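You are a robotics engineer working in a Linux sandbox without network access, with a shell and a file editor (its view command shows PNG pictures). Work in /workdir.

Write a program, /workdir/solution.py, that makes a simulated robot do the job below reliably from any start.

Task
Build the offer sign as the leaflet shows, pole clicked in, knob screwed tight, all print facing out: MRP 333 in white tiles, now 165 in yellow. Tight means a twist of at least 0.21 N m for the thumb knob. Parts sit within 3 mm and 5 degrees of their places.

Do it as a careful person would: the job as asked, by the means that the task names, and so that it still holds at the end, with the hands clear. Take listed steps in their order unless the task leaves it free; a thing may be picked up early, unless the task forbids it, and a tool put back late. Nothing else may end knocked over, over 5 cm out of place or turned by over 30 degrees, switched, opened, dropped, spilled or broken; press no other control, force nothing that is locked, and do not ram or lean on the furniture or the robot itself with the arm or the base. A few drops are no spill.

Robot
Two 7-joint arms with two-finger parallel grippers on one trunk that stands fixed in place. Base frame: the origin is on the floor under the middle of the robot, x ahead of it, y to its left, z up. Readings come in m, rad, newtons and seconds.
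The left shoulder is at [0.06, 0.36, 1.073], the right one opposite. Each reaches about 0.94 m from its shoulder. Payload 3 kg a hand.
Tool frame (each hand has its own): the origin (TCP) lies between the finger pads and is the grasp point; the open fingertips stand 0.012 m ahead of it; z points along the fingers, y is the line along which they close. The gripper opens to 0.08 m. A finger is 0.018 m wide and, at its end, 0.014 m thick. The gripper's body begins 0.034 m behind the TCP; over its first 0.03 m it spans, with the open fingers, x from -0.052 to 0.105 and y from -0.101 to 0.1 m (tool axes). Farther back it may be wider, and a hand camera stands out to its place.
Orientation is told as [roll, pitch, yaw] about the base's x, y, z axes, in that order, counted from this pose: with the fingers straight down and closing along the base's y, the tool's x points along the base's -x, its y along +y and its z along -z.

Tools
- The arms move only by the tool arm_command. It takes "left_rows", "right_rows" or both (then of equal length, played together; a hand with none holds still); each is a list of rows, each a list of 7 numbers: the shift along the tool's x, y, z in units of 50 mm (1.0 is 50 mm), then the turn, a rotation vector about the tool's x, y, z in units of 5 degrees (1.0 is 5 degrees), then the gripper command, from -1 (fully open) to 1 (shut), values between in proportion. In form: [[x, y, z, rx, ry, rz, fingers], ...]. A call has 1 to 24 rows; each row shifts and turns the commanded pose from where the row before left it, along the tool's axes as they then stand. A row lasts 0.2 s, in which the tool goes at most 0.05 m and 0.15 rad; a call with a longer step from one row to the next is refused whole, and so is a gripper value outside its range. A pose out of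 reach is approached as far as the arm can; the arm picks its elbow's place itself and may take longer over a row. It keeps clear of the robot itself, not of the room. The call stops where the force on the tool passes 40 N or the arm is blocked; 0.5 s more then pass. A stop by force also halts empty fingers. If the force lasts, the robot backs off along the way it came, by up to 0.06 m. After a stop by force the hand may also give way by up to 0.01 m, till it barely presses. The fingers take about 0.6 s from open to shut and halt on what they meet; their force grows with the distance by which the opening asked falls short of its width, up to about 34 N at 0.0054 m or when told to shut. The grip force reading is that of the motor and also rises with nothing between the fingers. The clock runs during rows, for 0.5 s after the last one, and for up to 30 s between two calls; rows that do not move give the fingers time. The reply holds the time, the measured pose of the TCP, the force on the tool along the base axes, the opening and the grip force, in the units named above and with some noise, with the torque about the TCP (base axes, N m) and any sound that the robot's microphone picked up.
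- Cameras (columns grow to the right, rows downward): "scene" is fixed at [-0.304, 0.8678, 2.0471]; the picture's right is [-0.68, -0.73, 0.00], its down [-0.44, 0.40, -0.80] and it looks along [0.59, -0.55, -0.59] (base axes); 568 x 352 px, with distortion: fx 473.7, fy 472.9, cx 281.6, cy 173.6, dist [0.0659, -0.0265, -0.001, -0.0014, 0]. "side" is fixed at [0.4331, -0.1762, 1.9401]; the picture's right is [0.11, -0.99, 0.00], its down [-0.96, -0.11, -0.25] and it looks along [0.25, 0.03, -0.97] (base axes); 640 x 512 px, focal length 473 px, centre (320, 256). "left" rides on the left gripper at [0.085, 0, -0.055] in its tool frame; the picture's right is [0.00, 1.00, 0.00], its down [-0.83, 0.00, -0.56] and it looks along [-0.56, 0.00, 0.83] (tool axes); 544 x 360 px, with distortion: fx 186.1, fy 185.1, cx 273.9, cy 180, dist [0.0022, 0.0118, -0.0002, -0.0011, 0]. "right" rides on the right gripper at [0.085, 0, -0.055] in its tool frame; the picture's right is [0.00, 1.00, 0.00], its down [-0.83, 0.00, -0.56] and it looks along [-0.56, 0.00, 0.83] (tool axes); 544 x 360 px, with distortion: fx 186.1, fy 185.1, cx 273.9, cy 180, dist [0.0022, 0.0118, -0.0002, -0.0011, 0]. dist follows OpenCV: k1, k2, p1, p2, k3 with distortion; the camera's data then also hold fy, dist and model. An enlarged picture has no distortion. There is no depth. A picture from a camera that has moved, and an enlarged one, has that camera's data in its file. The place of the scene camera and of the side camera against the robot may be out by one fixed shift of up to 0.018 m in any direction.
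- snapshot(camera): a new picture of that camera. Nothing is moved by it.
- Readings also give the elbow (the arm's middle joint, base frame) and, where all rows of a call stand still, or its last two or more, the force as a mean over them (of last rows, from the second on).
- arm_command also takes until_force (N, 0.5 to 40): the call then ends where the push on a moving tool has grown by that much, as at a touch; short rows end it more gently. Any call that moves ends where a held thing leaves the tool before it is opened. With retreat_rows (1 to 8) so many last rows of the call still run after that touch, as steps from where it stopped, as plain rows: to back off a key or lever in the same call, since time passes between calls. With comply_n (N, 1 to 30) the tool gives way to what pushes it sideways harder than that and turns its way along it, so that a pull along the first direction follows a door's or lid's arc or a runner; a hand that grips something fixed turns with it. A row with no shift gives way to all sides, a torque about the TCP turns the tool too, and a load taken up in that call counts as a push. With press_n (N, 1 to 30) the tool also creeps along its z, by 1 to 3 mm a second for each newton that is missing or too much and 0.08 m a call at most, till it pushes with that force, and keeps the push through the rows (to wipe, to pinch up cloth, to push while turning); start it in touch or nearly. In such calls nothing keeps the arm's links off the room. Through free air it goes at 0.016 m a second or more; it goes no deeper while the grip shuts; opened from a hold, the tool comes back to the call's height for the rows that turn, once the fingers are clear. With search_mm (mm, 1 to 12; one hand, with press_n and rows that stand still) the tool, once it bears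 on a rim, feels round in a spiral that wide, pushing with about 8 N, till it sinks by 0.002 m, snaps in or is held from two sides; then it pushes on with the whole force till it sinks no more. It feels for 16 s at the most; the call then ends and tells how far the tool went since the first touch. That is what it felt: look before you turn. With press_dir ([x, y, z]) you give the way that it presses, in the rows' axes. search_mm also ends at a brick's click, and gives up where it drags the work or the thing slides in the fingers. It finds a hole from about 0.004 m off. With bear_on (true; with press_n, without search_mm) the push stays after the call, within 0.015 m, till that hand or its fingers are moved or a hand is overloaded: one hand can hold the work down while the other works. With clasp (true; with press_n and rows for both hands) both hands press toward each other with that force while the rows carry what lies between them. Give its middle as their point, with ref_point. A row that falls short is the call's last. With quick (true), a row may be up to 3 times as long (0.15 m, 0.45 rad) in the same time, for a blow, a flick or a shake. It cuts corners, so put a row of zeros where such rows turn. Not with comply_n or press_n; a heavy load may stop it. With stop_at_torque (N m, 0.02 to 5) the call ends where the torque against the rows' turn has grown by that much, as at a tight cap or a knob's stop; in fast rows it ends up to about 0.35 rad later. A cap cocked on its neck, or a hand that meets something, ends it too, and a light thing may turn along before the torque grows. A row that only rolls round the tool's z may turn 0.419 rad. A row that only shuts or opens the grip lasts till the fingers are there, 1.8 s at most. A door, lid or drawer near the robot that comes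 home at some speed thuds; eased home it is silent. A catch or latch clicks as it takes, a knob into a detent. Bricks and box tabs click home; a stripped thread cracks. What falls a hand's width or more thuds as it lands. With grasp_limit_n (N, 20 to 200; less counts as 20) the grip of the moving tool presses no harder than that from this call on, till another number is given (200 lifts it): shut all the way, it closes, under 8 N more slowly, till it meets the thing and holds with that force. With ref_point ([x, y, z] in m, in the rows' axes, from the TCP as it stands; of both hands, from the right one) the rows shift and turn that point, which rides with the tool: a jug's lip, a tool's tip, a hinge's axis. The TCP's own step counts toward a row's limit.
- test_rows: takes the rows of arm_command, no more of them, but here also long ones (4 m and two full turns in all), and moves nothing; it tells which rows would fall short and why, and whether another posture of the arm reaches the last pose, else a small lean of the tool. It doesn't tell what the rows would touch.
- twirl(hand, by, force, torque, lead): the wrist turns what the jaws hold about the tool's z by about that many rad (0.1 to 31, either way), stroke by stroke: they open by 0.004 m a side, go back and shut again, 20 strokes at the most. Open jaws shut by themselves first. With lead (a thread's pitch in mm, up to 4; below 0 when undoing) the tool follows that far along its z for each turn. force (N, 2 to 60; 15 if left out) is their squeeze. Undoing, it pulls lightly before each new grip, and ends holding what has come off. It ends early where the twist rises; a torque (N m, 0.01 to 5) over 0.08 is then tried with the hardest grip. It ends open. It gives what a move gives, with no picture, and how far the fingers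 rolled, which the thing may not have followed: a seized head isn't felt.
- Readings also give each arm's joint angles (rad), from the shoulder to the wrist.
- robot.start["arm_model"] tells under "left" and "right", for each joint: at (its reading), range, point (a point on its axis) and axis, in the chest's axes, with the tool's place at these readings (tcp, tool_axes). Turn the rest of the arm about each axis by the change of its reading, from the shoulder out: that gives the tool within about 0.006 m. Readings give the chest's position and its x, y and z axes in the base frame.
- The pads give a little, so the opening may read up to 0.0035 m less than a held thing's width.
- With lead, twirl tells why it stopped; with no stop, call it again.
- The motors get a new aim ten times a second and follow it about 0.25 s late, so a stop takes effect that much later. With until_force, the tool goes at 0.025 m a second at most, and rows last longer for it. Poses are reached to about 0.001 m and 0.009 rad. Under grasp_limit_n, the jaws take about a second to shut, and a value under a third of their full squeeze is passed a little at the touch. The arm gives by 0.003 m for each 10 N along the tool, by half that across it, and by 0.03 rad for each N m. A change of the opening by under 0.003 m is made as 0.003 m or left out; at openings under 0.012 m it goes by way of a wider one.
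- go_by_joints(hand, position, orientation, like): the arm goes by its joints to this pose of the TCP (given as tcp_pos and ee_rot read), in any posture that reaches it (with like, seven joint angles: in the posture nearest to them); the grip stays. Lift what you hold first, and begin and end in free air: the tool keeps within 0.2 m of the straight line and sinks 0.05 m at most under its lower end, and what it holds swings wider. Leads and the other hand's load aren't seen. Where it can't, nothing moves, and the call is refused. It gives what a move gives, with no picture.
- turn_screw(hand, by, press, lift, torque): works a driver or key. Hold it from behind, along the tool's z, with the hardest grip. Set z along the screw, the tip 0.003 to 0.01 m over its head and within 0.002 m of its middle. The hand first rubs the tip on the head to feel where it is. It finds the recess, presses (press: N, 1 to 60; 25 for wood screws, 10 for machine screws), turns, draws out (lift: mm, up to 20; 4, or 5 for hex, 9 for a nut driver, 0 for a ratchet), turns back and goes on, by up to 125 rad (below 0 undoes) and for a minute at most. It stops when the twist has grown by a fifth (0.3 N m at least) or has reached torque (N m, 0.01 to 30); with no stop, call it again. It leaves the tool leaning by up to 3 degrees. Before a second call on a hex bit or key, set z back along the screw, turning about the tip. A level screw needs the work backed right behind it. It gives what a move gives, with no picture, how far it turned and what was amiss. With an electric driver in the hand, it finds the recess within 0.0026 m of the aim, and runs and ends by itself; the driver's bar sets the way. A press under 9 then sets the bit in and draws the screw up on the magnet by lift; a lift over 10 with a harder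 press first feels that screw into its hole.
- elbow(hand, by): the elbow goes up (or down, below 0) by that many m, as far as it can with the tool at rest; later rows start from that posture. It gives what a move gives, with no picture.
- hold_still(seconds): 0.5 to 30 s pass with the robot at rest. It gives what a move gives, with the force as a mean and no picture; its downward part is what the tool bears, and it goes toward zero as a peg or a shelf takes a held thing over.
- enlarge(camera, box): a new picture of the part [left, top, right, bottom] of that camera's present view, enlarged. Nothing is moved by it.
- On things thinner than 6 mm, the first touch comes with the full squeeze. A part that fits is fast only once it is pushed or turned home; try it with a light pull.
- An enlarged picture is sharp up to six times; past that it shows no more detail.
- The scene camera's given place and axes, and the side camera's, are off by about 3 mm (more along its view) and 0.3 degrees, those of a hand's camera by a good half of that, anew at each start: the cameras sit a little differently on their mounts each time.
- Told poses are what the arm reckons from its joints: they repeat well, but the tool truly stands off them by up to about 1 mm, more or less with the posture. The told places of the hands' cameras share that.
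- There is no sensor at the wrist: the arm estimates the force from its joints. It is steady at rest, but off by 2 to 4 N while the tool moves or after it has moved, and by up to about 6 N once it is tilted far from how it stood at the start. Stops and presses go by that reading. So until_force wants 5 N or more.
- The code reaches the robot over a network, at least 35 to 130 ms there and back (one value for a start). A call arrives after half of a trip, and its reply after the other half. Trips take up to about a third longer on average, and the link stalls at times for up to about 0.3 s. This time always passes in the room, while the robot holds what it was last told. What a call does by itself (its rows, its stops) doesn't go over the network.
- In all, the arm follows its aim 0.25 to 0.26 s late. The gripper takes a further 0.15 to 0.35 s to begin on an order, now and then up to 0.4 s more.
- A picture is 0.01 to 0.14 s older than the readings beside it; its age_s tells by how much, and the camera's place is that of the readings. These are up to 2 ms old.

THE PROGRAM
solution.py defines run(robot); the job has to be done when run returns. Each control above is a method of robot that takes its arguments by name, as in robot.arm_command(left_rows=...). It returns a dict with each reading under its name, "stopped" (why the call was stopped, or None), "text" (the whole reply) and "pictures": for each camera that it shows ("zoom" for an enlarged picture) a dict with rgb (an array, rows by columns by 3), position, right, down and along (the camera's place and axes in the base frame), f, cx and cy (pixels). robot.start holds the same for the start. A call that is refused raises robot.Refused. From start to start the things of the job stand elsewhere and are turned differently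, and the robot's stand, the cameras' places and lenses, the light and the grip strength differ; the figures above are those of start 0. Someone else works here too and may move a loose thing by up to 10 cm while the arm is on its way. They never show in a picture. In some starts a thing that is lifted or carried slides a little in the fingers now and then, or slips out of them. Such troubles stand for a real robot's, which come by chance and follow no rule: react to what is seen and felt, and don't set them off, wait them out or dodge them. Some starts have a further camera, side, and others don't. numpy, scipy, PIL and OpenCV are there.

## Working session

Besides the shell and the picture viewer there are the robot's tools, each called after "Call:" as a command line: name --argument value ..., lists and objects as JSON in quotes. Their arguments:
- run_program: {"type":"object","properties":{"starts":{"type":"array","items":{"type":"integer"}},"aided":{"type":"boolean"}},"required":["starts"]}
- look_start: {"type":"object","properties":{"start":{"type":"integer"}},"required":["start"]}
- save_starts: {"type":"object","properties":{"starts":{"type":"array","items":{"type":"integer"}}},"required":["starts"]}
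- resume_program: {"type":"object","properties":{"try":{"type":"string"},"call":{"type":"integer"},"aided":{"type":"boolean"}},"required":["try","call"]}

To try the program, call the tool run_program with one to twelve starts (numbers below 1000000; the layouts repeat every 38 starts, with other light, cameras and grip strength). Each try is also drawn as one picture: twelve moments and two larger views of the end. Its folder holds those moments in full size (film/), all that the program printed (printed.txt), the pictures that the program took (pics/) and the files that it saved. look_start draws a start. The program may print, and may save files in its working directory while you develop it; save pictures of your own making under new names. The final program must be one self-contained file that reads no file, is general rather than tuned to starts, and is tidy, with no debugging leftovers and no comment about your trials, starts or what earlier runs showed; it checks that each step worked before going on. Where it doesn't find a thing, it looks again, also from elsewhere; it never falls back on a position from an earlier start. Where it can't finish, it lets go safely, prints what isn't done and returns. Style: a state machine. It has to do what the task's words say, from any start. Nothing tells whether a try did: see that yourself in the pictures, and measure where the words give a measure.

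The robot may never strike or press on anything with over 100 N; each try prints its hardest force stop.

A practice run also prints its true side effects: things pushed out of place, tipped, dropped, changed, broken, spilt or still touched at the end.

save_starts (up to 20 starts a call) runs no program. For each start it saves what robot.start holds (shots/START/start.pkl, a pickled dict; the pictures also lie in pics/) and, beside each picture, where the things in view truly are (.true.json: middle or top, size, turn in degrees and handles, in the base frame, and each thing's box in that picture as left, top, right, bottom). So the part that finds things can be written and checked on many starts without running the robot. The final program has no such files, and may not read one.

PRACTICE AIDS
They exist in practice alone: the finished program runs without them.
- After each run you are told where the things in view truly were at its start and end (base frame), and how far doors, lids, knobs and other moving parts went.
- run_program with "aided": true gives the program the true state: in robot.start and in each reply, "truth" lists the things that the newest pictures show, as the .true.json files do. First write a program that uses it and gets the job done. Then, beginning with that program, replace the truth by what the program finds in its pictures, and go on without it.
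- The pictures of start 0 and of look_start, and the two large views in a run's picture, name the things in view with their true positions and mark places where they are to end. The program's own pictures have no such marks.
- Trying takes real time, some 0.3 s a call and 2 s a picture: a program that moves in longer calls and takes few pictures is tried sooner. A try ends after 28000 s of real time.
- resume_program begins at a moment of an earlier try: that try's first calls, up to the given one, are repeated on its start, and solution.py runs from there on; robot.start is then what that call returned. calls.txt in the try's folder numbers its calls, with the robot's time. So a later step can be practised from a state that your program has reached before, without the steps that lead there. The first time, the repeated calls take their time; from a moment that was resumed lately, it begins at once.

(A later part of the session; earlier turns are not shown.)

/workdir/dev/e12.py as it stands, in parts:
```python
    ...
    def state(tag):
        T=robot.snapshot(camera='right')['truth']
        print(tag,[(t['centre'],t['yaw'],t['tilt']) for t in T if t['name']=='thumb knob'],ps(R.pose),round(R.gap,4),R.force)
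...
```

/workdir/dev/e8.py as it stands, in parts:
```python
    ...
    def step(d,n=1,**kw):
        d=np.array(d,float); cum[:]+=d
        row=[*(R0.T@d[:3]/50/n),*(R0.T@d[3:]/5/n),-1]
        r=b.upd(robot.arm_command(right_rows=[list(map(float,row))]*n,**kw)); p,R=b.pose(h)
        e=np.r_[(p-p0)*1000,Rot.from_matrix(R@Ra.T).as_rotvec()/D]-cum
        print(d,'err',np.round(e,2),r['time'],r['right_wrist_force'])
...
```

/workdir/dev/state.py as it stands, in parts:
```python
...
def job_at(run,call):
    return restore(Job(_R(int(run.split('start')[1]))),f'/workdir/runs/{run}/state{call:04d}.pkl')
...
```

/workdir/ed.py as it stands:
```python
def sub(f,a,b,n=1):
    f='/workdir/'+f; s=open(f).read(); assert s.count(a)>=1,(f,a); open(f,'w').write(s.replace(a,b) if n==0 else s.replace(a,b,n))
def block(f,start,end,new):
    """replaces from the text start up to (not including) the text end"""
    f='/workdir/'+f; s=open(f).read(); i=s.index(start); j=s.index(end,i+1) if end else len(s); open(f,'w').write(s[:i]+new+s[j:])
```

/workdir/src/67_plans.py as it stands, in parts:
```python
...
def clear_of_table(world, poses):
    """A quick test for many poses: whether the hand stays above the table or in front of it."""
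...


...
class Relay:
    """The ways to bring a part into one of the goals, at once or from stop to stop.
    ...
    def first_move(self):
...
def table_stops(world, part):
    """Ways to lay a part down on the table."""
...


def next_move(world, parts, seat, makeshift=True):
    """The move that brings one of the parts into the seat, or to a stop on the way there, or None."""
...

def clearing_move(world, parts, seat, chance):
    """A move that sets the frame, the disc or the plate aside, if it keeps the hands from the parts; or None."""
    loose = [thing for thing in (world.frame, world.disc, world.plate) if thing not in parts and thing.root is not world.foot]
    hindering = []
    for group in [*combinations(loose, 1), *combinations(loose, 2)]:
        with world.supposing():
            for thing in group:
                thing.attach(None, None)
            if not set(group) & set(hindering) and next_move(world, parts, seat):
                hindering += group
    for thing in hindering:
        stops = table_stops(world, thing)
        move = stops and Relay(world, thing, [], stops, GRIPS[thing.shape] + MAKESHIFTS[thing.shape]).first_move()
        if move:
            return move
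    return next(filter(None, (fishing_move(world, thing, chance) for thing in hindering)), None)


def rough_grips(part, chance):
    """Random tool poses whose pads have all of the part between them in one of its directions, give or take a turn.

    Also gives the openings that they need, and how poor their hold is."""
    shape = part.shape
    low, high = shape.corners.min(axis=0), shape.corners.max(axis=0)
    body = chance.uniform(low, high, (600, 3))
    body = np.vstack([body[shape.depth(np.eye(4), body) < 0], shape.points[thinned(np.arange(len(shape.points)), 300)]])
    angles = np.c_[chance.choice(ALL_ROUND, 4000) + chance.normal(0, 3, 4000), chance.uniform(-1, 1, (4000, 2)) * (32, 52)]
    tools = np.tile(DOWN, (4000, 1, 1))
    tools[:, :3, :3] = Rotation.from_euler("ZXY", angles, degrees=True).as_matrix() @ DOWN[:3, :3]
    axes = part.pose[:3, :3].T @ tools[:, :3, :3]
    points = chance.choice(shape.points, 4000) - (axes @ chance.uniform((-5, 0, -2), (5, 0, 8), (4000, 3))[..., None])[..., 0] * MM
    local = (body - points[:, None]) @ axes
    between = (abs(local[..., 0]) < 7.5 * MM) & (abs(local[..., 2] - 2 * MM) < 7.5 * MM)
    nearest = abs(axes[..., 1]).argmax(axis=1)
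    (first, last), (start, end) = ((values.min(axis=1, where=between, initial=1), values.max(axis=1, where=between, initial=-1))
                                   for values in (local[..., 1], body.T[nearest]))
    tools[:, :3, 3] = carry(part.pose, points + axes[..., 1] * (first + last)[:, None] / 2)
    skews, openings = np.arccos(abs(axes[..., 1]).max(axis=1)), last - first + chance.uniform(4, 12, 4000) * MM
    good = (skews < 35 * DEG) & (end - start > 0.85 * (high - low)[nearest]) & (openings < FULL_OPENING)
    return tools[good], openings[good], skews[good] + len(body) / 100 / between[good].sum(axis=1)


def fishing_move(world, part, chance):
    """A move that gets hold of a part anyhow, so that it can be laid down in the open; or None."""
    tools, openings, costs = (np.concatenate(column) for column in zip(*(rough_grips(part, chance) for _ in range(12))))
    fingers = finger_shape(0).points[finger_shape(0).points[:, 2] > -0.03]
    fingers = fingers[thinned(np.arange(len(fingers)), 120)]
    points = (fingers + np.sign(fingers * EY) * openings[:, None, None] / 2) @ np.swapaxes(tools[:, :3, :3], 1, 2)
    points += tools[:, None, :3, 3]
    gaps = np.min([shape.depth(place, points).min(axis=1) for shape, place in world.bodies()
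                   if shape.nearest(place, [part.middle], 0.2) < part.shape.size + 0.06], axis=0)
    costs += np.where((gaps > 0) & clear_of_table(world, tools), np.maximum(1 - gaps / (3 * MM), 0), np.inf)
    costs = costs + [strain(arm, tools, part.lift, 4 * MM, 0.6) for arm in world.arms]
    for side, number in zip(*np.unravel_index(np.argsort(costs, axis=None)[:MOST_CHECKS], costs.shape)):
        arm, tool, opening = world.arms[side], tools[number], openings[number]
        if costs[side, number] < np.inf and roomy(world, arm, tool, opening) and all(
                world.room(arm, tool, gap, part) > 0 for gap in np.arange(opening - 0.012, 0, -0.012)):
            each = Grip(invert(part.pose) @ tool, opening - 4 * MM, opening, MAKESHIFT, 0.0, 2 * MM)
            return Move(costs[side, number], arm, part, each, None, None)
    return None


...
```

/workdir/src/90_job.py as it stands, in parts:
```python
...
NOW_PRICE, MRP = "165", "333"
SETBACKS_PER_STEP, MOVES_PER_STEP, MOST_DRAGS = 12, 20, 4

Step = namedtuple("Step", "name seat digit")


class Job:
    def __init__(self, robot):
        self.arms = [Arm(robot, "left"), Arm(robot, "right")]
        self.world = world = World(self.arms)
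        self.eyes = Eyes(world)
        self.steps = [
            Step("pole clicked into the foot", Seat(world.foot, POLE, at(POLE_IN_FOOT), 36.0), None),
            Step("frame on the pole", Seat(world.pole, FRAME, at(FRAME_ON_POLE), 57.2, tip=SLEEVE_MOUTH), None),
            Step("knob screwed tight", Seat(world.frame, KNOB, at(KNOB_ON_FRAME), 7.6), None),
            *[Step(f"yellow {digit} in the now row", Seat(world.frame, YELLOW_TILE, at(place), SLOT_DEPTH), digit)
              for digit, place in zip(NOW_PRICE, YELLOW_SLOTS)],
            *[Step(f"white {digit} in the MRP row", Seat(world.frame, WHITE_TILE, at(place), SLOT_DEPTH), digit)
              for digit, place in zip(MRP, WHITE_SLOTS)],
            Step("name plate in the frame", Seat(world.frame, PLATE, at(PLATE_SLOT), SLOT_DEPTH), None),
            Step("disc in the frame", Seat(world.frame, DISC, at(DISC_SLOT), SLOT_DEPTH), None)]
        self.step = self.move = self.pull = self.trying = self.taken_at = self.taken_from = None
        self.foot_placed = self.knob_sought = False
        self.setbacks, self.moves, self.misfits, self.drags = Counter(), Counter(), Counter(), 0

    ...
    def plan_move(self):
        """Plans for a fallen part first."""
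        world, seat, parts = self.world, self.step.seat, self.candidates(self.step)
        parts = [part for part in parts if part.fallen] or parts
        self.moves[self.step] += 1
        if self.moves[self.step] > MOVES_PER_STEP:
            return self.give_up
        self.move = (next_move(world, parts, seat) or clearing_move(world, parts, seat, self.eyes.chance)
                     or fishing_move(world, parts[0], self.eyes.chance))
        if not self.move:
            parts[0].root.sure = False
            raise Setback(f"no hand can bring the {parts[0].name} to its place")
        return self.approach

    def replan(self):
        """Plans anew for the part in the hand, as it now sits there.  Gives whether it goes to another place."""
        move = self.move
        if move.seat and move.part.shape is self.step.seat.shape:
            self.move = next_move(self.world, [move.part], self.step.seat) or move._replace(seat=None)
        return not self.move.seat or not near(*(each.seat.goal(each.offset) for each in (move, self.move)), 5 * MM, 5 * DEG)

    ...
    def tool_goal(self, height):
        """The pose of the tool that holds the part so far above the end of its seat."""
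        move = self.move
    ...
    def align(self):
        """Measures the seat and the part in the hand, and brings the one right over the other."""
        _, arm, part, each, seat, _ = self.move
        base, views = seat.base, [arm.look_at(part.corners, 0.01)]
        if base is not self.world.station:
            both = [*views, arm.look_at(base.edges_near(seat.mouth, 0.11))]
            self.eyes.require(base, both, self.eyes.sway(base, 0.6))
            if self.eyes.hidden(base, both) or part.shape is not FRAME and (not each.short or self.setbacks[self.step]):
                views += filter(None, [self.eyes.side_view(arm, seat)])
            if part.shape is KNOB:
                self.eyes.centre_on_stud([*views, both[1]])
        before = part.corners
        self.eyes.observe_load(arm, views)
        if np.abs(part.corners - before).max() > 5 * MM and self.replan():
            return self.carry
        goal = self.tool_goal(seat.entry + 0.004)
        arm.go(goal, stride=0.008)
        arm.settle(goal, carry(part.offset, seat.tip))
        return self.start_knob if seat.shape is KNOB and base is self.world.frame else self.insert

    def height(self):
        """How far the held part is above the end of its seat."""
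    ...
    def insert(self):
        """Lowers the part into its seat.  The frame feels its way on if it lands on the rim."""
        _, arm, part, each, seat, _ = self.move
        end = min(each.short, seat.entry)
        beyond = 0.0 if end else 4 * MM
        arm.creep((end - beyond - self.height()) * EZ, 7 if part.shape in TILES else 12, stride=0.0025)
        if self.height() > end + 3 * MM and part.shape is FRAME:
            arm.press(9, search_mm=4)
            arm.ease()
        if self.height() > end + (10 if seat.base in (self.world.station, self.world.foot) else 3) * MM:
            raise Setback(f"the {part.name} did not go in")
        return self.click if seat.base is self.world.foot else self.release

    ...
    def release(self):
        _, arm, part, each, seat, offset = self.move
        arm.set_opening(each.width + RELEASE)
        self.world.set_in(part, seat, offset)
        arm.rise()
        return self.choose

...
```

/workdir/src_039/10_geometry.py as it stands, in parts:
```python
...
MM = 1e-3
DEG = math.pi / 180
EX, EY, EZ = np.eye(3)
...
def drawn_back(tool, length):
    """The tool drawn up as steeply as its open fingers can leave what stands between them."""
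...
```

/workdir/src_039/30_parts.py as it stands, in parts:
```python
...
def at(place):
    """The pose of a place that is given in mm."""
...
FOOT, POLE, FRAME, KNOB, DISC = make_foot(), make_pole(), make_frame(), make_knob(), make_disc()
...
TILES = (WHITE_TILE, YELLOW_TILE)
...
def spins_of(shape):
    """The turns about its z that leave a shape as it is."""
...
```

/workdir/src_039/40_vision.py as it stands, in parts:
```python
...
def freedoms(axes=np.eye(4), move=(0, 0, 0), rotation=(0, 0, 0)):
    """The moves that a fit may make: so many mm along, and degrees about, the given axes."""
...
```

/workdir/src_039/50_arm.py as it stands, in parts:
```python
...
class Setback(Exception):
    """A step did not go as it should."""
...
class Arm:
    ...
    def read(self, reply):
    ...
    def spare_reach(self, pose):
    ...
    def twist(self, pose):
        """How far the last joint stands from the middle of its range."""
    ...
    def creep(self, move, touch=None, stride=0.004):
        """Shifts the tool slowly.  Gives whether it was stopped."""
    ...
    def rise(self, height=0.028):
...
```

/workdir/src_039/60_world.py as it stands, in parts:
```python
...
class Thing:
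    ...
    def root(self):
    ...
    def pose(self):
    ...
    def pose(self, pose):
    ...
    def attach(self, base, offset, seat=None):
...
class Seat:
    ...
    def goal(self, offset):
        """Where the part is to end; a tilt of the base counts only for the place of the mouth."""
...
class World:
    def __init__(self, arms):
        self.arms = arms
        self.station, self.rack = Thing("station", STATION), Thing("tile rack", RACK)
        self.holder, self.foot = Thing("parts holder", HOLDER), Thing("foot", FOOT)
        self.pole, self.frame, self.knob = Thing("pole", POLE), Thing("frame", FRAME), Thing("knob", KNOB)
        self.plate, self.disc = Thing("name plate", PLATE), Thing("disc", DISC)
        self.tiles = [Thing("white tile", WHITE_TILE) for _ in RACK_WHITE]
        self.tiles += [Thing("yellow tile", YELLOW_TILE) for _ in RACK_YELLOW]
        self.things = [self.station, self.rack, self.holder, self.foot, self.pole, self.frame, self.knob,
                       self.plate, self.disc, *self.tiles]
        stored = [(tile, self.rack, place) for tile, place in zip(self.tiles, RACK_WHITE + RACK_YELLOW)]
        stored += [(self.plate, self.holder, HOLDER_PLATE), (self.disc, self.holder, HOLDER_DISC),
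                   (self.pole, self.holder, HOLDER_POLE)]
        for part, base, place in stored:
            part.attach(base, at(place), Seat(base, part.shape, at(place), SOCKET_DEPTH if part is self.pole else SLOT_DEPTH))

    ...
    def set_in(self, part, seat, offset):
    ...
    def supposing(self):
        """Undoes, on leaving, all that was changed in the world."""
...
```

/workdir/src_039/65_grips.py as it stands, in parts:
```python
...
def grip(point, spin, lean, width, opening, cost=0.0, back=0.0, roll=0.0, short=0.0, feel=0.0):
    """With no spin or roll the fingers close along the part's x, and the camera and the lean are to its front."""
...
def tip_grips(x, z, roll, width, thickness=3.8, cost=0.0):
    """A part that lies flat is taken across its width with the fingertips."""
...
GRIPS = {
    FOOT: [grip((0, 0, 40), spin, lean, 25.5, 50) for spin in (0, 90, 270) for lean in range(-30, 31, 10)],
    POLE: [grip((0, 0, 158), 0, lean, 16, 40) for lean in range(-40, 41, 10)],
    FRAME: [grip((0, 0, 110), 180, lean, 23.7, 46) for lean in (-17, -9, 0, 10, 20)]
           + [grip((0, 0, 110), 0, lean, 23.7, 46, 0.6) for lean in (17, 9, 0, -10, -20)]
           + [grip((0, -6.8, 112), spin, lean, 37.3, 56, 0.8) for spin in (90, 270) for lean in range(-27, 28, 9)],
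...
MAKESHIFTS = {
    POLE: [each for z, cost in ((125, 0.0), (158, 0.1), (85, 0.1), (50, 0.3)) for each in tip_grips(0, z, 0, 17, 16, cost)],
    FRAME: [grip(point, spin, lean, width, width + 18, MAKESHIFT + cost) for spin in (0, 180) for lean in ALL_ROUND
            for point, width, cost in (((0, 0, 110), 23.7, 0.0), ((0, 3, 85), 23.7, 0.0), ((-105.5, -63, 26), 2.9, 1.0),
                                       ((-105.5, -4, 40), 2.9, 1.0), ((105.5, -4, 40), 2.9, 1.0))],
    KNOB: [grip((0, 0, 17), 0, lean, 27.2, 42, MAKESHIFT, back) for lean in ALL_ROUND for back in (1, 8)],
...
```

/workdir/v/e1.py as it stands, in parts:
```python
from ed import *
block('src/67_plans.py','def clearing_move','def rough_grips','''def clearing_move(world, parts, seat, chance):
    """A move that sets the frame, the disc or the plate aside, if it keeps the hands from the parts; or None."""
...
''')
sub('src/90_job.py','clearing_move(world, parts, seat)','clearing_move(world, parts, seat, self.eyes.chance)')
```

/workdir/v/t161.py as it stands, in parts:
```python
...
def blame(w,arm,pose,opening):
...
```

```bash
cd /workdir && sed -n 125,156p src/30_parts.py; sed -n 1,30p src/30_parts.py; cat >> v/t161.py <<'E'
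print('all')
a=w.arms[1]
for g in gs:
  for sp in spins_of(POLE):
    tool=w.pole.pose@sp@g.pose
    if tool[2,2]<-.3 and g.pose[2,3]<.06: print((g.pose[:3,3]/MM).round(),tool[:3,2].round(2),'spare %.0f twist %.0f'%(a.spare_reach(tool)/MM,a.twist(tool)/DEG),clear_of_table(w,tool),blame(w,a,drawn_back(tool,g.feel/2),g.opening))
E
python3 v/t161.py | tail -22
```

```text
    shape = Shape(6.0)
    shape.box((-half_x, half_x), (-half_y, half_y), (0, 8))
    for place, width in slots:
        add_slot(shape, place, width)
    return shape


def make_station():
    """The table and all that stands round the work, about the middle of the tile rack."""
    shape = Shape()
    shape.box((-600, 1200), (TABLE_FRONT, 600), (-60, 0), edges=False)
    shape.box((-600, 1200), (278, 600), (295, 900), edges=False)
    shape.box((-600, 1200), (325, 600), (0, 295), edges=False)
    shape.box((765, 825), (268, 325), (0, 295), edges=False)
    shape.box((885, 1200), (150, 325), (0, 295), edges=False)
    shape.box((435, 545), (152, 238), (0, 33), edges=False)
    shape.box((-475, -365), (150, 325), (0, 295), edges=False)
    shape.box((-800, -560), (40, 325), (0, 295), edges=False)
    leaflet = Shape()
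    leaflet.prism([(-108, 0), (97, 0), (60, 266), (25, 266)], 0, -210, 210, edges=False)
    return shape.add(leaflet, at((-57, 200, 0)) @ turn(EZ, 12 * DEG))


STUD = make_stud()
FOOT, POLE, FRAME, KNOB, DISC = make_foot(), make_pole(), make_frame(), make_knob(), make_disc()
WHITE_TILE, YELLOW_TILE = make_card(30, 43, "light"), make_card(40, 61, "yellow")
PLATE = make_card(110, 45, "purple")
RACK = make_holder(145, 50, [(place, 30) for place in RACK_WHITE] + [(place, 40) for place in RACK_YELLOW])
HOLDER = make_holder(135, 100, [(HOLDER_PLATE, 110), (HOLDER_DISC, 30)])
HOLDER.box((106, 130), (68, 92), (8, 38), edges=False)
STATION = make_station()
TILES = (WHITE_TILE, YELLOW_TILE)


# ---------------------------------------------------------------------------
# The parts of the sign, their holders, the work station and the hand.
# Each part has its origin in the middle of its lower end.
# ---------------------------------------------------------------------------

TABLE_TOP, HOLDER_TOP, FOOT_TOP = 0.876, 0.884, 0.888
TABLE_FRONT = -112.0
SLOT_DEPTH, SOCKET_DEPTH, THREAD_PITCH = 15.5, 30.0, 1.0
YELLOW_SLOTS = [(29.1 + 47.8 * index, -68.0, 4.0) for index in (-1, 0, 1)]
WHITE_SLOTS = [(43.0 + 37.9 * index, -44.0, 64.0) for index in (-1, 0, 1)]
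PLATE_SLOT, DISC_SLOT = (-43.7, -20.1, 105.5), (65.9, -20.1, 105.5)
RACK_WHITE = [(57.0 * index, -28.0, 8.0) for index in range(-2, 3)]
RACK_YELLOW = [(57.0 * index, 28.0, 8.0) for index in range(-2, 3)]
HOLDER_PLATE, HOLDER_DISC, HOLDER_POLE = (-70.0, -75.0, 8.0), (40.0, -55.0, 8.0), (118.0, 80.0, 8.0)
POLE_IN_FOOT, FRAME_ON_POLE, KNOB_ON_FRAME = (0, 0, 12.0), (0, 0, 54.5), (0, 0, 118.9)
SLEEVE_MOUTH = (0, 0, 69.3)


def at(place):
    """The pose of a place that is given in mm."""
    return shift(*np.array(place) * MM)


def add_slot(shape, place, width):
    x, y, floor = place
    half, rim = width / 2, floor + SLOT_DEPTH
    shape.box((x - half - 2.6, x + half + 2.6), (y - 5.2, y + 5.2), (floor, rim), edges=False)
    shape.rectangle((x, y, rim), half + 3.2, 5.2, 3.0)
[  0. -10.  50.] [-0.46 -0.55 -0.69] spare -163 twist -0 True ['station -70.2', 'pole -7.6']
[  0. -10.  50.] [-0.46 -0.55 -0.69] spare -163 twist 180 False ['station -70.2', 'pole -11.8']
[  0. -10.  50.] [ 0.46  0.55 -0.69] spare 24 twist 15 False ['station -29.9', 'parts holder -3.1', 'frame -27.5']
[  0. -10.  50.] [ 0.46  0.55 -0.69] spare 24 twist -165 True ['station -0.2', 'frame -27.5']
[ 0.  9. 50.] [ 0.  0. -1.] spare -51 twist -173 True ['station -16.9']
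[ 0.  9. 50.] [ 0.  0. -1.] spare -51 twist 7 True ['station -16.9']
[ 0. 10. 50.] [-0.22 -0.26 -0.94] spare -100 twist -177 True ['station -31.9']
[ 0. 10. 50.] [-0.22 -0.26 -0.94] spare -100 twist 3 True ['station -31.9']
[ 0. 10. 50.] [ 0.22  0.26 -0.94] spare -10 twist -170 True ['station -1.3', 'frame -7.7']
[ 0. 10. 50.] [ 0.22  0.26 -0.94] spare -10 twist 10 True ['station -1.3', 'frame -7.7']
[ 0. 10. 50.] [-0.33 -0.39 -0.86] spare -127 twist -179 False ['station -43.0', 'pole -10.2']
[ 0. 10. 50.] [-0.33 -0.39 -0.86] spare -127 twist 1 True ['station -44.1']
[ 0. 10. 50.] [ 0.33  0.39 -0.86] spare 7 twist -167 True ['station 0.3', 'frame -13.5']
[ 0. 10. 50.] [ 0.33  0.39 -0.86] spare 7 twist 13 False ['station -0.5', 'frame -13.5']
[ 0. 10. 50.] [-0.4  -0.47 -0.79] spare -144 twist -180 False ['station -56.4', 'pole -12.5']
[ 0. 10. 50.] [-0.4  -0.47 -0.79] spare -144 twist 0 True ['station -56.4']
[ 0. 10. 50.] [ 0.4   0.47 -0.79] spare 16 twist -166 True ['station -0.0', 'frame -16.5']
[ 0. 10. 50.] [ 0.4   0.47 -0.79] spare 16 twist 14 False ['station -14.7', 'parts holder 0.2', 'frame -16.5']
[ 0. 10. 50.] [-0.46 -0.55 -0.69] spare -163 twist 180 False ['station -70.2', 'pole -11.8']
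[ 0. 10. 50.] [-0.46 -0.55 -0.69] spare -163 twist -0 True ['station -70.2', 'pole -7.6']
[ 0. 10. 50.] [ 0.46  0.55 -0.69] spare 24 twist -165 True ['station -0.2', 'frame -27.5']
[ 0. 10. 50.] [ 0.46  0.55 -0.69] spare 24 twist 15 False ['station -29.9', 'parts holder -3.1', 'frame -27.5']
```

```bash
cd /workdir && cat src/70_eyes.py
```

```text
# ---------------------------------------------------------------------------
# Looking: where to stand, how to find a thing, and how to measure it.
# ---------------------------------------------------------------------------

HINT = 0.16
SURVEY_STANDS = [(0.52, 0.25), (0.47, 0.36), (0.5, 0.17)]
# How far a thing may stand off its believed pose: mm along, and degrees about, the base axes.
SWAY = {FOOT: ((4, 4, 0.5), (0, 0, 2)), POLE: ((4, 4, 0.7), (0.7, 0.7, 2)), FRAME: ((4, 4, 3), (2, 2, 2)),
        KNOB: ((4, 4, 0.6), (0, 0, 4)), RACK: ((4, 4, 0.5), (0, 0, 1.5)), HOLDER: ((4, 4, 0.5), (0, 0, 1.5)),
        **{shape: ((3, 3, 1), (1, 1, 1.5)) for shape in CARDS}}


def shows(thing, match, expected=True):
    """Whether a match is good enough.  The large parts have many faint edges."""
    if thing.shape.size > 0.1:
        return match.score > (0.28 if expected else 0.36)
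    return match.score > (0.33 if expected else 0.5 if thing.fallen else 0.42)


class Eyes:
    """Keeps the world up to date with what the hands' cameras see."""

    def __init__(self, world):
        self.world, self.arms = world, world.arms
        self.chance = np.random.default_rng(0)

    def park(self, arm):
        """Takes an arm to its rest, and there into its usual posture if it has lost that."""
        for goal in (nudged(arm.aim, (arm.rest - arm.aim)[:3, 3]), arm.rest):
            if arm.contorted():
                with suppress(NoWay):
                    arm.go(*self.world.route(arm, goal))
                if distance(arm.pose, arm.rest) < 0.15:
                    arm.unwind()
        if distance(arm.pose, arm.rest) > 0.02:
            arm.go(*self.world.route(arm, arm.rest))

    def travel(self, arm, goal):
        """Takes an arm to a pose, with the other one out of the way."""
        self.park(self.world.other(arm))
        if arm.contorted() and not self.world.load_of(arm):
            self.park(arm)
        arm.go(*self.world.route(arm, goal))

    def stands(self, arms, points, span, slant, yaw, floor, blockers, seen=()):
        """Arms and poses from which a camera shows the points, with the hand above the floor; the best first."""
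        world, stands = self.world, []
        target = (points.min(axis=0) + points.max(axis=0)) / 2
        for arm, extra, more_slant, more_yaw in product(arms, (0, 0.06, 0.12), (0, -12, 12, 24), (0, 25, -25, 50, -50)):
            pose = arm.viewpoint(target, span + extra, (slant + more_slant) * DEG, (yaw + more_yaw) * DEG)
            if arm.reaches(pose, 0.015) and world.lowest(arm, pose) > floor:
                eye = arm.camera(pose)[:3, 3]
                covered = np.any([shape.hides(place, eye, points) for shape, place in blockers], axis=0).mean()
                alike = sum(np.linalg.norm(unit(view.eye - target) - unit(eye - target)) < 0.35 for view in seen)
                cost = (2 * covered + alike + 4 * extra + abs(more_slant) / 100 + abs(more_yaw) / 200
                        + 0.4 * distance(arm.pose, pose) + 0.5 * bool(world.load_of(arm)))
                stands.append((cost, arm, pose))
        return [stand[1:] for stand in sorted(stands, key=lambda stand: stand[0])]

    def stand_over(self, points, span, slant=32, yaw=0, floor=0.0, hidden=(), seen=()):
        """Brings a camera to where it shows the points well, and otherwise than the views seen.  Gives its arm."""
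        world = self.world
        for arm, pose in self.stands(self.arms, points, span, slant, yaw, floor, world.bodies(*hidden), seen):
            if world.room(arm, pose, max(arm.gap, arm.opening)) > SAFE_GAP - MM:
                self.travel(arm, pose)
                return arm
        raise NoWay("no camera can be brought there")

    def view_of(self, thing):
        """A view of a thing from close by, and of a card's face.  If need be, a camera is brought there."""
        def shows_well(arm):
            sight = carry(invert(thing.pose), arm.camera()[:3, 3]) - thing.shape.middle
            edge_on = thing.shape in CARDS and abs(unit(sight)[1]) < 0.35
            return np.linalg.norm(sight) < 0.4 and arm.faces(thing.corners) and not edge_on

        ready = sorted(filter(shows_well, self.arms), key=lambda arm: distance(arm.camera(), thing.pose))
        arm = ready[0] if ready else self.stand_over(thing.corners, 0.14 + thing.shape.size, 45, hidden=[thing])
        return self.look_past(arm, thing.corners, 0.02)

    def look_past(self, arm, points, margin):
        """A view of the points, in which the other hand may stand."""
        view, other = arm.look_at(points, margin), self.world.other(arm)
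        view.blockers += [(finger_shape(round(other.gap / MM)), other.pose), (HAND, other.pose)]
        return view

    def side_view(self, holder, seat):
        """The other camera's view of a held part over its seat, set right by the seat's base; or None.

        A part can slide only between the pads, so the view is taken along the line on which the fingers close."""
        world = self.world
        arm, part, base = world.other(holder), world.load_of(holder), seat.base
        across = holder.pose[:3, 1] * np.sign(holder.pose[:3, 1] @ (1, -arm.handedness, 0))
        yaw = float(np.clip(math.atan2(across[1], across[0]) / DEG, -65, 65))
        points = np.vstack([part.edges_near(seat.mouth, 0.2 if part is world.pole else 0.08), base.edges_near(seat.mouth, 0.04)])
        blockers = world.bodies(part) + world.arm_bodies(holder, holder.pose, holder.gap)
        stands = [pose for _, pose in self.stands([arm], points, 0.27, 60, yaw, 0.0, blockers)]
        for pose in islice((pose for pose in stands if world.leeway(arm, pose, arm.gap) > SAFE_GAP - MM), 3):
            with suppress(NoWay):
                arm.go(*world.route(arm, pose))
                view = self.look_past(arm, points, 0.02)
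                freedom = np.hstack([freedoms(view.camera, (4, 4, 0.5)), freedoms(rotation=(0.5, 0.5, 0.7))])
                match = self.match(base, [view], freedom, seat.mouth)
                if shows(base, match):
                    view.camera = nudged(view.camera, seat.mouth - carry(match.pose @ invert(base.pose), seat.mouth))
                    return view
        return None

    def sway(self, thing, share=1.0):
        move, rotation = SWAY[thing.shape]
        if thing is self.world.frame and self.world.knob.fast:
            move, rotation = (4, 4, 1.5), (0.5, 0.5, 2)
        return freedoms(np.eye(4), move, rotation) * share

    def match(self, thing, views, freedom, pivot=None):
        world = self.world
        parts = world.family(thing) if thing is world.rack else [thing]
        return fit(world.whole(thing) if parts[1:] else thing.shape, thing.pose, views, freedom, world.bodies(*parts), pivot)

    def measure(self, thing, views, freedom):
        """Fits a thing's pose to the views; gives whether it showed in them."""
        match = self.match(thing, views, freedom)
        if shows(thing, match):
            thing.pose = match.pose
        return shows(thing, match)

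    def hidden(self, thing, views):
        return exposure(thing.shape, thing.pose, views, self.world.bodies(thing))[0] < 0.3

    def require(self, thing, views, freedom):
        """Measures a thing, unless others hide it.  If it does not show, it or what it sits in has to be looked for."""
        if self.measure(thing, views, freedom):
            thing.misses = 0
        elif not self.hidden(thing, views):
            thing.misses += 1
            if thing.misses % 2 or not thing.fast:
                if thing.misses % 2 == 0 and thing.seat:
                    thing.lose()
                thing.root.sure = False
                raise Setback(f"the {thing.name} is not where it was")
        if thing.fallen and thing.shape in CARDS:
            pose = oriented(thing.shape, thing.pose, views, self.world.bodies(thing))
            if angle_between(pose, thing.pose) > 1:
                thing.attach(None, pose)
                raise Setback(f"the {thing.name} is the other way round")

    def observe(self, arm, thing, share=1.0):
        freedom = self.sway(thing, share)
        if thing.shape in CARDS and abs(arm.pose[:3, 1] @ thing.pose[:3, 1]) > 0.7:
            freedom = freedoms(thing.pose, (0.8, 3, 0.6), (1, 0.4, 1.5)) * share
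        self.require(thing, [arm.look_at(thing.corners)], freedom)

    def observe_load(self, arm, views):
        """Measures how a part sits between the fingers.  The more it seems to have swung, the clearer that has to show.

        A view from the side has the last word on how far to its left or right the part is."""
        part, tool = self.world.load_of(arm), arm.pose
        fit_from = partial(fit, part.shape, views=views, others=self.world.bodies(part), pivot=tool[:3, 3])
        play = 2.5 if views[1:] else 0.8
        match = fit_from(part.pose, freedom=freedoms(tool, (play, 0.6, play), (0.6, 1.2, 0.6)))
        best = match.score
        for angle in sorted(range(-84, 85, 7), key=abs):
            if abs(angle) <= 21 or best < 0.45:
                slid = fit_from(tool @ turn(EY, angle * DEG) @ part.offset, freedom=freedoms(tool, (7, 0.7, 7), (0.7, 4, 0.7)))
                credit = slid.score - 0.04 - abs(angle) / 400
                if credit > best:
                    match, best = slid, credit
        if not shows(part, match):
            raise Setback(f"the {part.name} does not show in the hand")
        part.pose = match.pose
        for view in views[1:]:
            match = fit_from(part.pose, views=[view], freedom=freedoms(view.camera, (2.5, 1.5, 0)))
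            if match.score > 0.4:
                part.pose = nudged(part.pose, view.camera[:3, 0] * (view.camera[:3, 0] @ (match.pose - part.pose)[:3, 3]))

    def centre_on_stud(self, views):
        """The stud has some play in the frame's hole, so the knob's seat is taken to be where the stud shows."""
        frame = self.world.frame
        pole = frame.pose @ invert(at(FRAME_ON_POLE))
        match = fit(STUD, pole, views, freedoms(move=(1.5, 1.5, 1)), self.world.bodies(self.world.pole))
        if match.score > 0.4:
            frame.pose = nudged(frame.pose, (match.pose - pole)[:3, 3] * (1, 1, 0))

    def find(self, thing, spots, views):
        """The best match round the spots for a thing with all that sits in it."""
        world = self.world
        levels = (TABLE_TOP,) if thing in (world.rack, world.holder, world.foot) else LEVELS
        return find(world.whole(thing), ways_to_rest(thing.shape, thing.fallen), [spot[:2] for spot in spots], views,
                    world.bodies(*world.family(thing)), levels)

    def survey(self):
        """Finds the rack, by it the station, and roughly the other large things."""
        world = self.world
        for x, y in SURVEY_STANDS:
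            views = []
            for arm in self.arms:
                arm.go(shift(x, arm.handedness * y, 1.17) @ turn(EY, -15 * DEG) @ DOWN)
                views += [arm.look_at([(ahead, arm.handedness * (y + aside), 0.93) for ahead in (0.55, 0.9)
                                       for aside in band], 0) for band in ((-0.3, 0.03), (-0.03, 0.3))]
            rack = self.find(world.rack, list(product(np.arange(0.5, 0.9, CELL), np.arange(0, 0.56, CELL))), views)
            if rack.score > 1.5 * HINT:
                break
        else:
            raise Setback("the tile rack is nowhere to be seen")
        world.station.pose = world.rack.pose = rack.pose
        spots = world.table_spots(np.arange(0.2, 0.93, CELL), np.arange(-0.06, 0.27, CELL))
        for thing in (world.holder, world.foot, world.frame):
            match = self.find(thing, spots, views)
            if match.score > HINT:
                thing.pose = match.pose

    def glimpse(self, thing, target, slant, yaw):
        """Looks from afar round a point of the table, and gives the best match."""
        world = self.world
        whole, floor = world.whole(thing), self.floor_over(thing)
        spots = np.array([(target[0] + x, target[1] + y, HOLDER_TOP) for x, y in product((-CELL, 0, CELL), repeat=2)])
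        arm = self.stand_over(spots + 0.015 * EZ, 0.27, slant, yaw, floor, world.family(thing))
        view = arm.look_at(np.vstack([spots, spots + whole.size * EZ]), 0.03 + whole.size / 3)
        return self.find(thing, spots, [view.without(world.bodies(thing), thing.shape) if thing.fallen else view])

    def floor_over(self, thing):
        """A height above which a hand cannot touch the thing, wherever it stands."""
        return FOOT_TOP + self.world.whole(thing).corners[:, 2].max() + 0.012

    def confirm(self, thing, pose, slant, yaw):
        """Looks closely at where a thing seems to be.  Gives whether it is there."""
        world = self.world
        family, whole = world.family(thing), world.whole(thing)
        corners = carry(pose, whole.corners)
        arm = self.stand_over(corners, 0.13 + 0.7 * whole.size, slant, yaw, self.floor_over(thing), family)
        match = self.find(thing, [carry(pose, thing.shape.middle)], [arm.look_at(corners, 0.025)])
        if match.score > HINT:
            view = arm.look_at(carry(match.pose, whole.corners))
            match = fit(whole, match.pose, [view], self.sway(thing), world.bodies(*family))
            if shows(thing, match, expected=bool(family[1:]) and near(match.pose, thing.pose, 6 * MM, 3 * DEG)):
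                thing.pose, thing.sure = match.pose, True
        return thing.sure

    def look_for(self, thing, target, slant, yaw):
        """Gives whether a thing is found round a point.  If it is gone from where it just was, it is near."""
        with suppress(NoWay):
            for _ in range(2):
                match = self.glimpse(thing, target, slant, yaw)
                if match.score > HINT and (
                        self.examine(thing, match.pose) if thing.fallen else self.confirm(thing, match.pose, slant, yaw)):
                    return True
                if match.score < 2 * HINT:
                    break
                target = carry(match.pose, thing.shape.middle)
        return False

    def views_round(self, thing, points, span, margin):
        """Views of the points from up to three sides."""
        views = []
        for slant, yaw in ((14, 0), (38, 45), (38, -45)):
            with suppress(NoWay):
                arm = self.stand_over(points, span, slant, yaw, self.floor_over(thing), [thing], views)
                views.append(arm.look_at(points, margin))
        return views

    def examine(self, part, pose):
        """Looks closely and from several sides at where a fallen part seems to be.  Gives whether it is there."""
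        shape, others = part.shape, self.world.bodies(part)
        views = self.views_round(part, carry(pose, shape.corners), 0.13 + 0.7 * shape.size, 0.025)
        poses = varied(shape, carry(pose, [shape.middle]), pose[None, :3, :3], 12000, 15 * MM, self.chance)
        for pose, score in tumble(shape, poses, views, others, self.chance)[:1] if views else ():
            match = fit(shape, pose, views, slack(shape, pose) / 2, others)
            if score > 2 * HINT and shows(part, match, expected=False) and not part.doubtful(match.pose):
                part.pose, part.sure = laid_flat(shape, match.pose), True
        return part.sure

    def look_round(self, part, target):
        """Gives whether a fallen part is found round a point: first from afar, then closely where it seems to be."""
        shape, others, tried = part.shape, self.world.bodies(part), []
        area = [(target[0] + x, target[1] + y, HOLDER_TOP + 0.015) for x, y in product((-0.1, 0, 0.1), repeat=2)]
        views = self.views_round(part, np.array([target, *area]), 0.3, 0.06 + shape.size / 3)
        if views:
            for pose, score in tumble(shape, scatter(shape, target, 0.18, views, others, self.chance), views, others, self.chance):
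                middle = carry(pose, shape.middle)
                fresh = all(np.linalg.norm(middle - each) > 0.03 for each in tried) and not part.doubtful(pose)
                if fresh and score > 1.3 * HINT and len(tried) < 3:
                    tried.append(middle)
                    if self.examine(part, pose):
                        return True
        return False

    def look_in(self, part, seat):
        """Gives whether a part that was lost sits in this seat."""
        world = self.world
        with world.supposing():
            part.attach(seat.base, seat.offsets[0], seat)
            there = self.measure(part, [self.view_of(part)], freedoms(move=(2, 2, 6), rotation=(2, 2, 2)))
            offset = part.offset
        if there:
            part.attach(seat.base, offset, seat)
        return there

    def hunt(self, thing, most=None):
        """Looks for a thing round where it was, and then all over the table, from several sides."""
        world = self.world
        for arm in self.arms:
            lack = self.floor_over(thing) - world.lowest(arm, arm.pose)
            if lack > 0:
                with suppress(NoWay):
                    arm.go(*world.route(arm, arm.within_reach(raised(arm.pose, lack))))
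        hint = thing.middle if thing.known else carry(world.station.pose, (0.7, 0.05, 0))
        by_nearness = partial(sorted, key=lambda spot: np.linalg.norm(spot - hint))
        table = by_nearness(world.table_spots(np.arange(-0.18, 0.95, 0.22), (-0.02, 0.18)))
        sides = ((30, 0), (10, 0), (26, 45), (26, -45))
        looks = [(self.look_for, hint, *side) for side in sides if thing.known]
        if thing.fallen:
            areas = by_nearness(world.table_spots(np.arange(-0.2, 0.9, 0.26), [0.04]))
            looks, sides = [(self.look_round, hint), *looks[:2], *((self.look_round, area) for area in areas)], sides[:2]
        looks += [(self.look_for, spot, *side) for spots in (table[:5], table[5:]) for side in sides for spot in spots]
        return any(look(thing, *where) for look, *where in looks[:most])

    def read_tiles(self, slant):
        """Reads the digits of the tiles in the rack."""
        world = self.world
        tiles = [tile for tile in world.tiles if tile.base is world.rack]
        arm = self.stand_over(np.vstack([tile.corners for tile in tiles]), 0.22, slant, hidden=world.family(world.rack))
        for shape in TILES:
            row = [tile for tile in tiles if tile.shape is shape]
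            view = arm.look_at(np.vstack([tile.corners for tile in row]))
            for tile in row:
                match = self.match(tile, [view], self.sway(tile, 0.6))
                if shows(tile, match):
                    tile.digit = read_digit(shape, match.pose, view) or tile.digit
```

```bash
cd /workdir && grep -n "SETBACK" runs/039_start189/log.txt | head -3; awk 'NR>=150' runs/039_start189/log.txt | grep -v "way \[" | cut -c1-150 | sed -n '/approach left yellow tile 6/,$p' | head -64; sed -n 24,40p src/30_parts.py
```

```text
125:   SETBACK the yellow tile did not go in height 16.7
136:   SETBACK the yellow tile did not go in height 15.9
147:   SETBACK the yellow tile did not go in height 16.1


def add_slot(shape, place, width):
    x, y, floor = place
    half, rim = width / 2, floor + SLOT_DEPTH
    shape.box((x - half - 2.6, x + half + 2.6), (y - 5.2, y + 5.2), (floor, rim), edges=False)
    shape.rectangle((x, y, rim), half + 3.2, 5.2, 3.0)
    shape.rectangle((x, y, rim), half + 1.9, 3.9, 2.3)


def make_foot():
    shape = Shape(4.0)
    shape.box((-94.7, 94.7), (-106.7, 22.7), (0.3, 11.7))
    shape.spacing = 1.5
    shape.post((0, 0), 13.2, 13.2, 4.0, 12, 48)
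    shape.rectangle((0, 0, 48), 10.8, 10.8, 2.5)
    shape.paint("light", (-85, 85), (-98, 14), (12, 12), (7, 5, 1))
```

```bash
cd /workdir && sed -n '108,215p' runs/039_start189/log.txt | grep -v "way \[\|recover\|carry\|replan\|insert" | cut -c1-135; ls runs/039_start189/state* | tail -5
```

```text
#191 455s/697s verify 
      o042 fit frame 0.76 moved [ 0.  -1.1 -1.8] 0.2deg  err [ 0.6 -0.6 -1.1] h-0 tilt0 
      o043 fit yellow tile 0.92 moved [-0.5  0.7  0.4] 0.7deg  err [-0.7  0.6 -0.7] h-0 tilt0 
      misfit 0.9 0.4 0.7
#192 455s/698s approach left yellow tile 6 lean 0 cost 2.59 -> tile rack
      o044 fit yellow tile 0.84 moved [ 1.4 -0.   0.2] 1.1deg  err [1.3 0.8 0.4] h1 tilt0 
      o045 fit yellow tile 0.79 moved [-0.3 -0.2  0.2] 0.7deg  err [1.  0.6 0.6] h0 tilt0 
#200 466s/705s grasp 
      gap 3.2
#211 479s/720s align 
      o046 fit tile rack 0.54 moved [ 1.5 -0.2  0. ] 0.1deg  err [1.2 0.6 0.4] h0 tilt0 
      o047 side 0.66 bias [ 1.   0.6 -0.6] span 273 slant 67 yaw 51
      o048 held yellow tile 2 0.71/0.73/0.69 moved [-0.5 -0.3  0.9] 1.2deg  err [0.8 0.6 0.2] h-1 tilt0
       left arm_command #222 ['stopped in row 4 (left hand): touch; the commanded pose now '] [-1.3, -0.7, 1.2] 0.0032
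   SETBACK the yellow tile did not go in height 16.7
#228 503s/749s align 
      o049 fit tile rack 0.56 moved [ 0. -0.  0.] 0.0deg  err [1.2 0.6 0.4] h0 tilt0 
      o050 side 0.66 bias [ 0.7  0.6 -0.8] span 274 slant 67 yaw 52
      o051 held yellow tile 2 0.73/0.74/0.66 moved [ 0.3 -0.4 -0.7] 0.3deg  err [0.5 0.3 0.9] h-1 tilt1
       left arm_command #239 ['stopped in row 5 (left hand): touch; the commanded pose now '] [-0.5, -1.0, 1.5] 0.0032
   SETBACK the yellow tile did not go in height 15.9
#245 528s/778s align 
      o052 fit tile rack 0.57 moved [-0.2 -0.   0.2] 0.0deg  err [1.  0.6 0.6] h0 tilt0 
      o053 side 0.67 bias [ 0.5  0.6 -0.8] span 275 slant 66 yaw 53
      o054 held yellow tile 2 0.71/0.72/0.66 moved [-0.2 -0.6  0.3] 0.2deg  err [ 0.  -0.6  1.2] h-1 tilt1
       left arm_command #255 ['stopped in row 4 (left hand): touch; the commanded pose now '] [-1.5, -0.1, 0.9] 0.0032
   SETBACK the yellow tile did not go in height 16.1
#263 555s/806s align 
      o055 fit tile rack 0.61 moved [ 0.1 -0.2  0.1] 0.0deg  err [1.1 0.4 0.7] h0 tilt0 
      o056 side 0.63 bias [ 0.9 -0.3  0. ] span 275 slant 67 yaw 52
      o057 held yellow tile 2 0.63/0.64/0.63 moved [ 0.  -1.2  1.5] 0.2deg  err [ 0.1 -1.4  1.6] h-1 tilt1
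       left arm_command #273 ['stopped in row 4 (left hand): touch; the commanded pose now '] [-0.7, -0.5, 0.7] 0.0032
   SETBACK the yellow tile did not go in height 17.2
#281 583s/839s align 
      o058 fit tile rack 0.55 moved [ 0.1  0.1 -0.3] 0.0deg  err [1.2 0.4 0.5] h0 tilt0 
      o059 side 0.67 bias [ 1.   0.6 -0.7] span 273 slant 67 yaw 53
      o060 held yellow tile 2 0.68/0.69/0.71 moved [-0.1  2.  -1.1] 0.3deg  err [0.9 0.  0.7] h-1 tilt1
       left arm_command #292 ['stopped in row 5 (left hand): touch; the commanded pose now '] [0.1, -0.2, 0.4] 0.0032
   SETBACK the yellow tile did not go in height 16.5
#299 615s/875s align 
      o061 fit tile rack 0.52 moved [-1.2 -1.2  0.2] 0.0deg  err [-0.  -0.7  0.7] h0 tilt0 
      o062 side 0.68 bias [-0.3 -2.1 -0.6] span 331 slant 68 yaw 2
      o063 held yellow tile 2 0.75/0.75/0.71 moved [-0.1  0.1 -0.9] 1.0deg  err [ 0.2 -0.8  0. ] h-2 tilt1
       left arm_command #310 ['stopped in row 6 (left hand): touch; the commanded pose now '] [-1.2, 0.0, 1.6] 0.0032
   SETBACK the yellow tile did not go in height 13.2
#320 648s/915s align 
      o064 fit tile rack 0.61 moved [ 1.2  1.2 -0.2] 0.1deg  err [1.2 0.5 0.4] h0 tilt0 
      o065 side 0.62 bias [ 0.8 -0.2 -0.3] span 275 slant 67 yaw 53
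      o066 held yellow tile 2 0.69/0.71/0.71 moved [ 0.  -0.5  0.5] 1.1deg  err [ 0.7 -0.2  0.8] h-1 tilt0
       left arm_command #327 ['stopped in row 4 (left hand): touch; the commanded pose now '] [-0.4, -0.5, 1.9] 0.0032
   SETBACK the yellow tile did not go in height 16.3
#335 673s/947s align 
      o067 fit tile rack 0.57 moved [ 0.2 -0.   0. ] 0.0deg  err [1.4 0.5 0.4] h0 tilt0 
      o068 side 0.67 bias [ 0.8  0.6 -0.6] span 276 slant 66 yaw 52
      o069 held yellow tile 2 0.70/0.70/0.67 moved [-0.1  0.2  0.4] 0.4deg  err [ 0.8 -0.5  0.9] h-1 tilt1
       left arm_command #346 ['stopped in row 4 (left hand): touch; the commanded pose now '] [-1.5, -0.8, 1.2] 0.0032
   SETBACK the yellow tile did not go in height 16.7
#353 703s/986s align 
      o070 fit tile rack 0.54 moved [-1.3 -1.   0.4] 0.0deg  err [ 0.1 -0.6  0.8] h0 tilt0 
      o071 side 0.71 bias [-0.1 -1.8 -0.4] span 332 slant 68 yaw 2
      o072 held yellow tile 2 0.74/0.74/0.73 moved [-0.  -0.1 -0.6] 0.8deg  err [ 0.5 -0.3  0.2] h-2 tilt1
       left arm_command #360 ['stopped in row 6 (left hand): touch; the commanded pose now '] [-0.7, -0.2, 1.0] 0.0032
   SETBACK the yellow tile did not go in height 13.7
runs/039_start189/state0109.pkl
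runs/039_start189/state0139.pkl
runs/039_start189/state0155.pkl
runs/039_start189/state0184.pkl
runs/039_start189/state0192.pkl
```

```bash
cd /workdir && cat > v/e2.py <<'E'
from ed import *
import re
# one source of chance
sub('src/70_eyes.py','''        self.chance = np.random.default_rng(0)
''','')
s=open('src/70_eyes.py').read().replace('self.chance','self.world.chance'); open('src/70_eyes.py','w').write(s)
sub('src/60_world.py','''        self.arms = arms
        self.station''','''        self.arms, self.chance = arms, np.random.default_rng(0)
        self.station''')
block('src/67_plans.py','def clearing_move','def rough_grips','''def clearing_move(world, parts, plan):
    """A move that sets the frame, the disc or the plate aside, if the plan for the parts works without it; or None."""
    loose = [thing for thing in (world.frame, world.disc, world.plate) if thing not in parts and thing.root is not world.foot]
    hindering = []
    for group in [*combinations(loose, 1), *combinations(loose, 2)]:
        with world.supposing():
            for thing in group:
                thing.attach(None, None)
            if not set(group) & set(hindering) and plan():
                hindering += group
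    for thing in hindering:
        stops = table_stops(world, thing)
        move = stops and Relay(world, thing, [], stops, GRIPS[thing.shape] + MAKESHIFTS[thing.shape]).first_move()
        if move:
            return move
    return next(filter(None, (fishing_move(world, thing) for thing in hindering)), None)


''')
sub('src/67_plans.py','def fishing_move(world, part, chance):','def fishing_move(world, part):')
sub('src/67_plans.py','rough_grips(part, chance) for _','rough_grips(part, world.chance) for _')
block('src/90_job.py','        self.move = (next_move(world, parts, seat) or','    def replan','''        for plan in (partial(next_move, world, parts, seat), partial(fishing_move, world, parts[0])):
            self.move = plan() or clearing_move(world, parts, plan)
            if self.move:
                return self.approach
        parts[0].root.sure = False
        raise Setback(f"no hand can bring the {parts[0].name} to its place")

''')
sub('src/65_grips.py','''    POLE: [each for z, cost in ((125, 0.0), (158, 0.1), (85, 0.1), (50, 0.3)) for each in tip_grips(0, z, 0, 17, 16, cost)],''',
'''    POLE: [each for z, cost in ((125, 0.0), (158, 0.1), (85, 0.1), (50, 0.3), (15, 0.8))
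           for each in tip_grips(0, z, 0, 17, 16, cost)],''')
# insertion
sub('src/70_eyes.py','''        play = 2.5 if views[1:] else 0.8
        match = fit_from(part.pose, freedom=freedoms(tool, (play, 0.6, play), (0.6, 1.2, 0.6)))''','''        play, skew = 2.5 if views[1:] else 0.8, 0.15 if arm.grip.width < 5 * MM else 0.6
        match = fit_from(part.pose, freedom=freedoms(tool, (play, 0.6, play), (skew, 1.2, skew)))''')
sub('src/70_eyes.py','freedoms(tool, (7, 0.7, 7), (0.7, 4, 0.7))','freedoms(tool, (7, 0.7, 7), (skew, 4, skew))')
sub('src/90_job.py','''MOST_DRAGS = 12, 20, 4
''','''MOST_DRAGS = 12, 20, 4
# How many mm beside its measured place a part is tried, after it has met the rim so many times.
RIM_TRIES = [(0, 0, 0), (0, 0, 0), (1.5, 0, 0), (-1.5, 0, 0), (0, 1.5, 0), (0, -1.5, 0)]
''')
sub('src/90_job.py','''self.setbacks, self.moves, self.misfits, self.drags = Counter(), Counter(), Counter(), 0''','''self.setbacks, self.moves, self.misfits = Counter(), Counter(), Counter()
        self.drags = self.rims_met = 0''')
sub('src/90_job.py','''        goal = self.tool_goal(seat.entry + 0.004)
''','''        goal = at(RIM_TRIES[self.rims_met % len(RIM_TRIES)]) @ self.tool_goal(seat.entry + 0.004)
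''')
sub('src/90_job.py','''        arm.creep((end - beyond - self.height()) * EZ, 7 if part.shape in TILES else 12, stride=0.0025)''','''        gently = part.shape in TILES and end and not self.rims_met
        arm.creep((end - beyond - self.height()) * EZ, 7 if gently else 12, stride=0.0025)''')
sub('src/90_job.py','''* MM:
            raise Setback(f"the {part.name} did not go in")''','''* MM:
            self.rims_met += 1
            raise Setback(f"the {part.name} did not go in")''')
sub('src/90_job.py','''        self.world.set_in(part, seat, offset)
        arm.rise()''','''        self.world.set_in(part, seat, offset)
        self.rims_met = 0
        arm.rise()''')
E
python3 v/e2.py; grep -n "chance" src/*.py dev/*.py | grep -v "^src/43\|^src/60\|^src/67" | cut -c1-140; sed -n '/^def make_pole/,/^$/p' src/30_parts.py;  cat > v/t161.py <<'E'
exec(open('/workdir/dev/state.py').read())
import time
def show(m):
    if not m: return None
    return (m.arm.side,m.part.name,round(m.cost,2),m.seat and m.seat.base.name,m.seat and (m.seat.goal(m.offset)[:3,3]/MM).round(),(m.grip.pose[:3,3]/MM).round(),(m.part.pose@m.grip.pose)[:3,2])
job=job_at('039_start161',97); w=job.world; job.step=job.steps[0]
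for k in range(4):
    t=time.time(); job.plan_move(); m=job.move; print(show(m),'%.0fs'%(time.time()-t))
    if not m.seat: break
    w.set_in(m.part,m.seat,m.offset)
    if m.seat is job.step.seat: break
E
python3 v/t161.py
```

```text
src/70_eyes.py:265:        poses = varied(shape, carry(pose, [shape.middle]), pose[None, :3, :3], 12000, 15 * MM, self.world.chance)
src/70_eyes.py:266:        for pose, score in tumble(shape, poses, views, others, self.world.chance)[:1] if views else ():
src/70_eyes.py:278:            for pose, score in tumble(shape, scatter(shape, target, 0.18, views, others, self.world.chance), views, other
dev/trace.py:110:def tumble(shape,poses,views,others,chance):
dev/trace.py:111:    t0=_time.time(); ms=_tumble(shape,poses,views,others,chance); thing=_S['sought']; w=_S['world']; _S['nt']=_S.get('nt',0
def make_pole():
    shape = Shape(4.0)
    shape.post((0, 0), 8, 8, 1.2, 0, 170)
    shape.spacing = 1.2
    for level in (0, 170):
        shape.rectangle((0, 0, level), 7.9, 7.9, 1.5)
    return shape.add(STUD, np.eye(4))
Traceback (most recent call last):
  File "/workdir/v/t161.py", line 8, in <module>
    t=time.time(); job.plan_move(); m=job.move; print(show(m),'%.0fs'%(time.time()-t))
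                   ~~~~~~~~~~~~~^^
  File "/workdir/src/90_job.py", line 111, in plan_move
    raise Setback(f"no hand can bring the {parts[0].name} to its place")
Setback: no hand can bring the pole to its place
```

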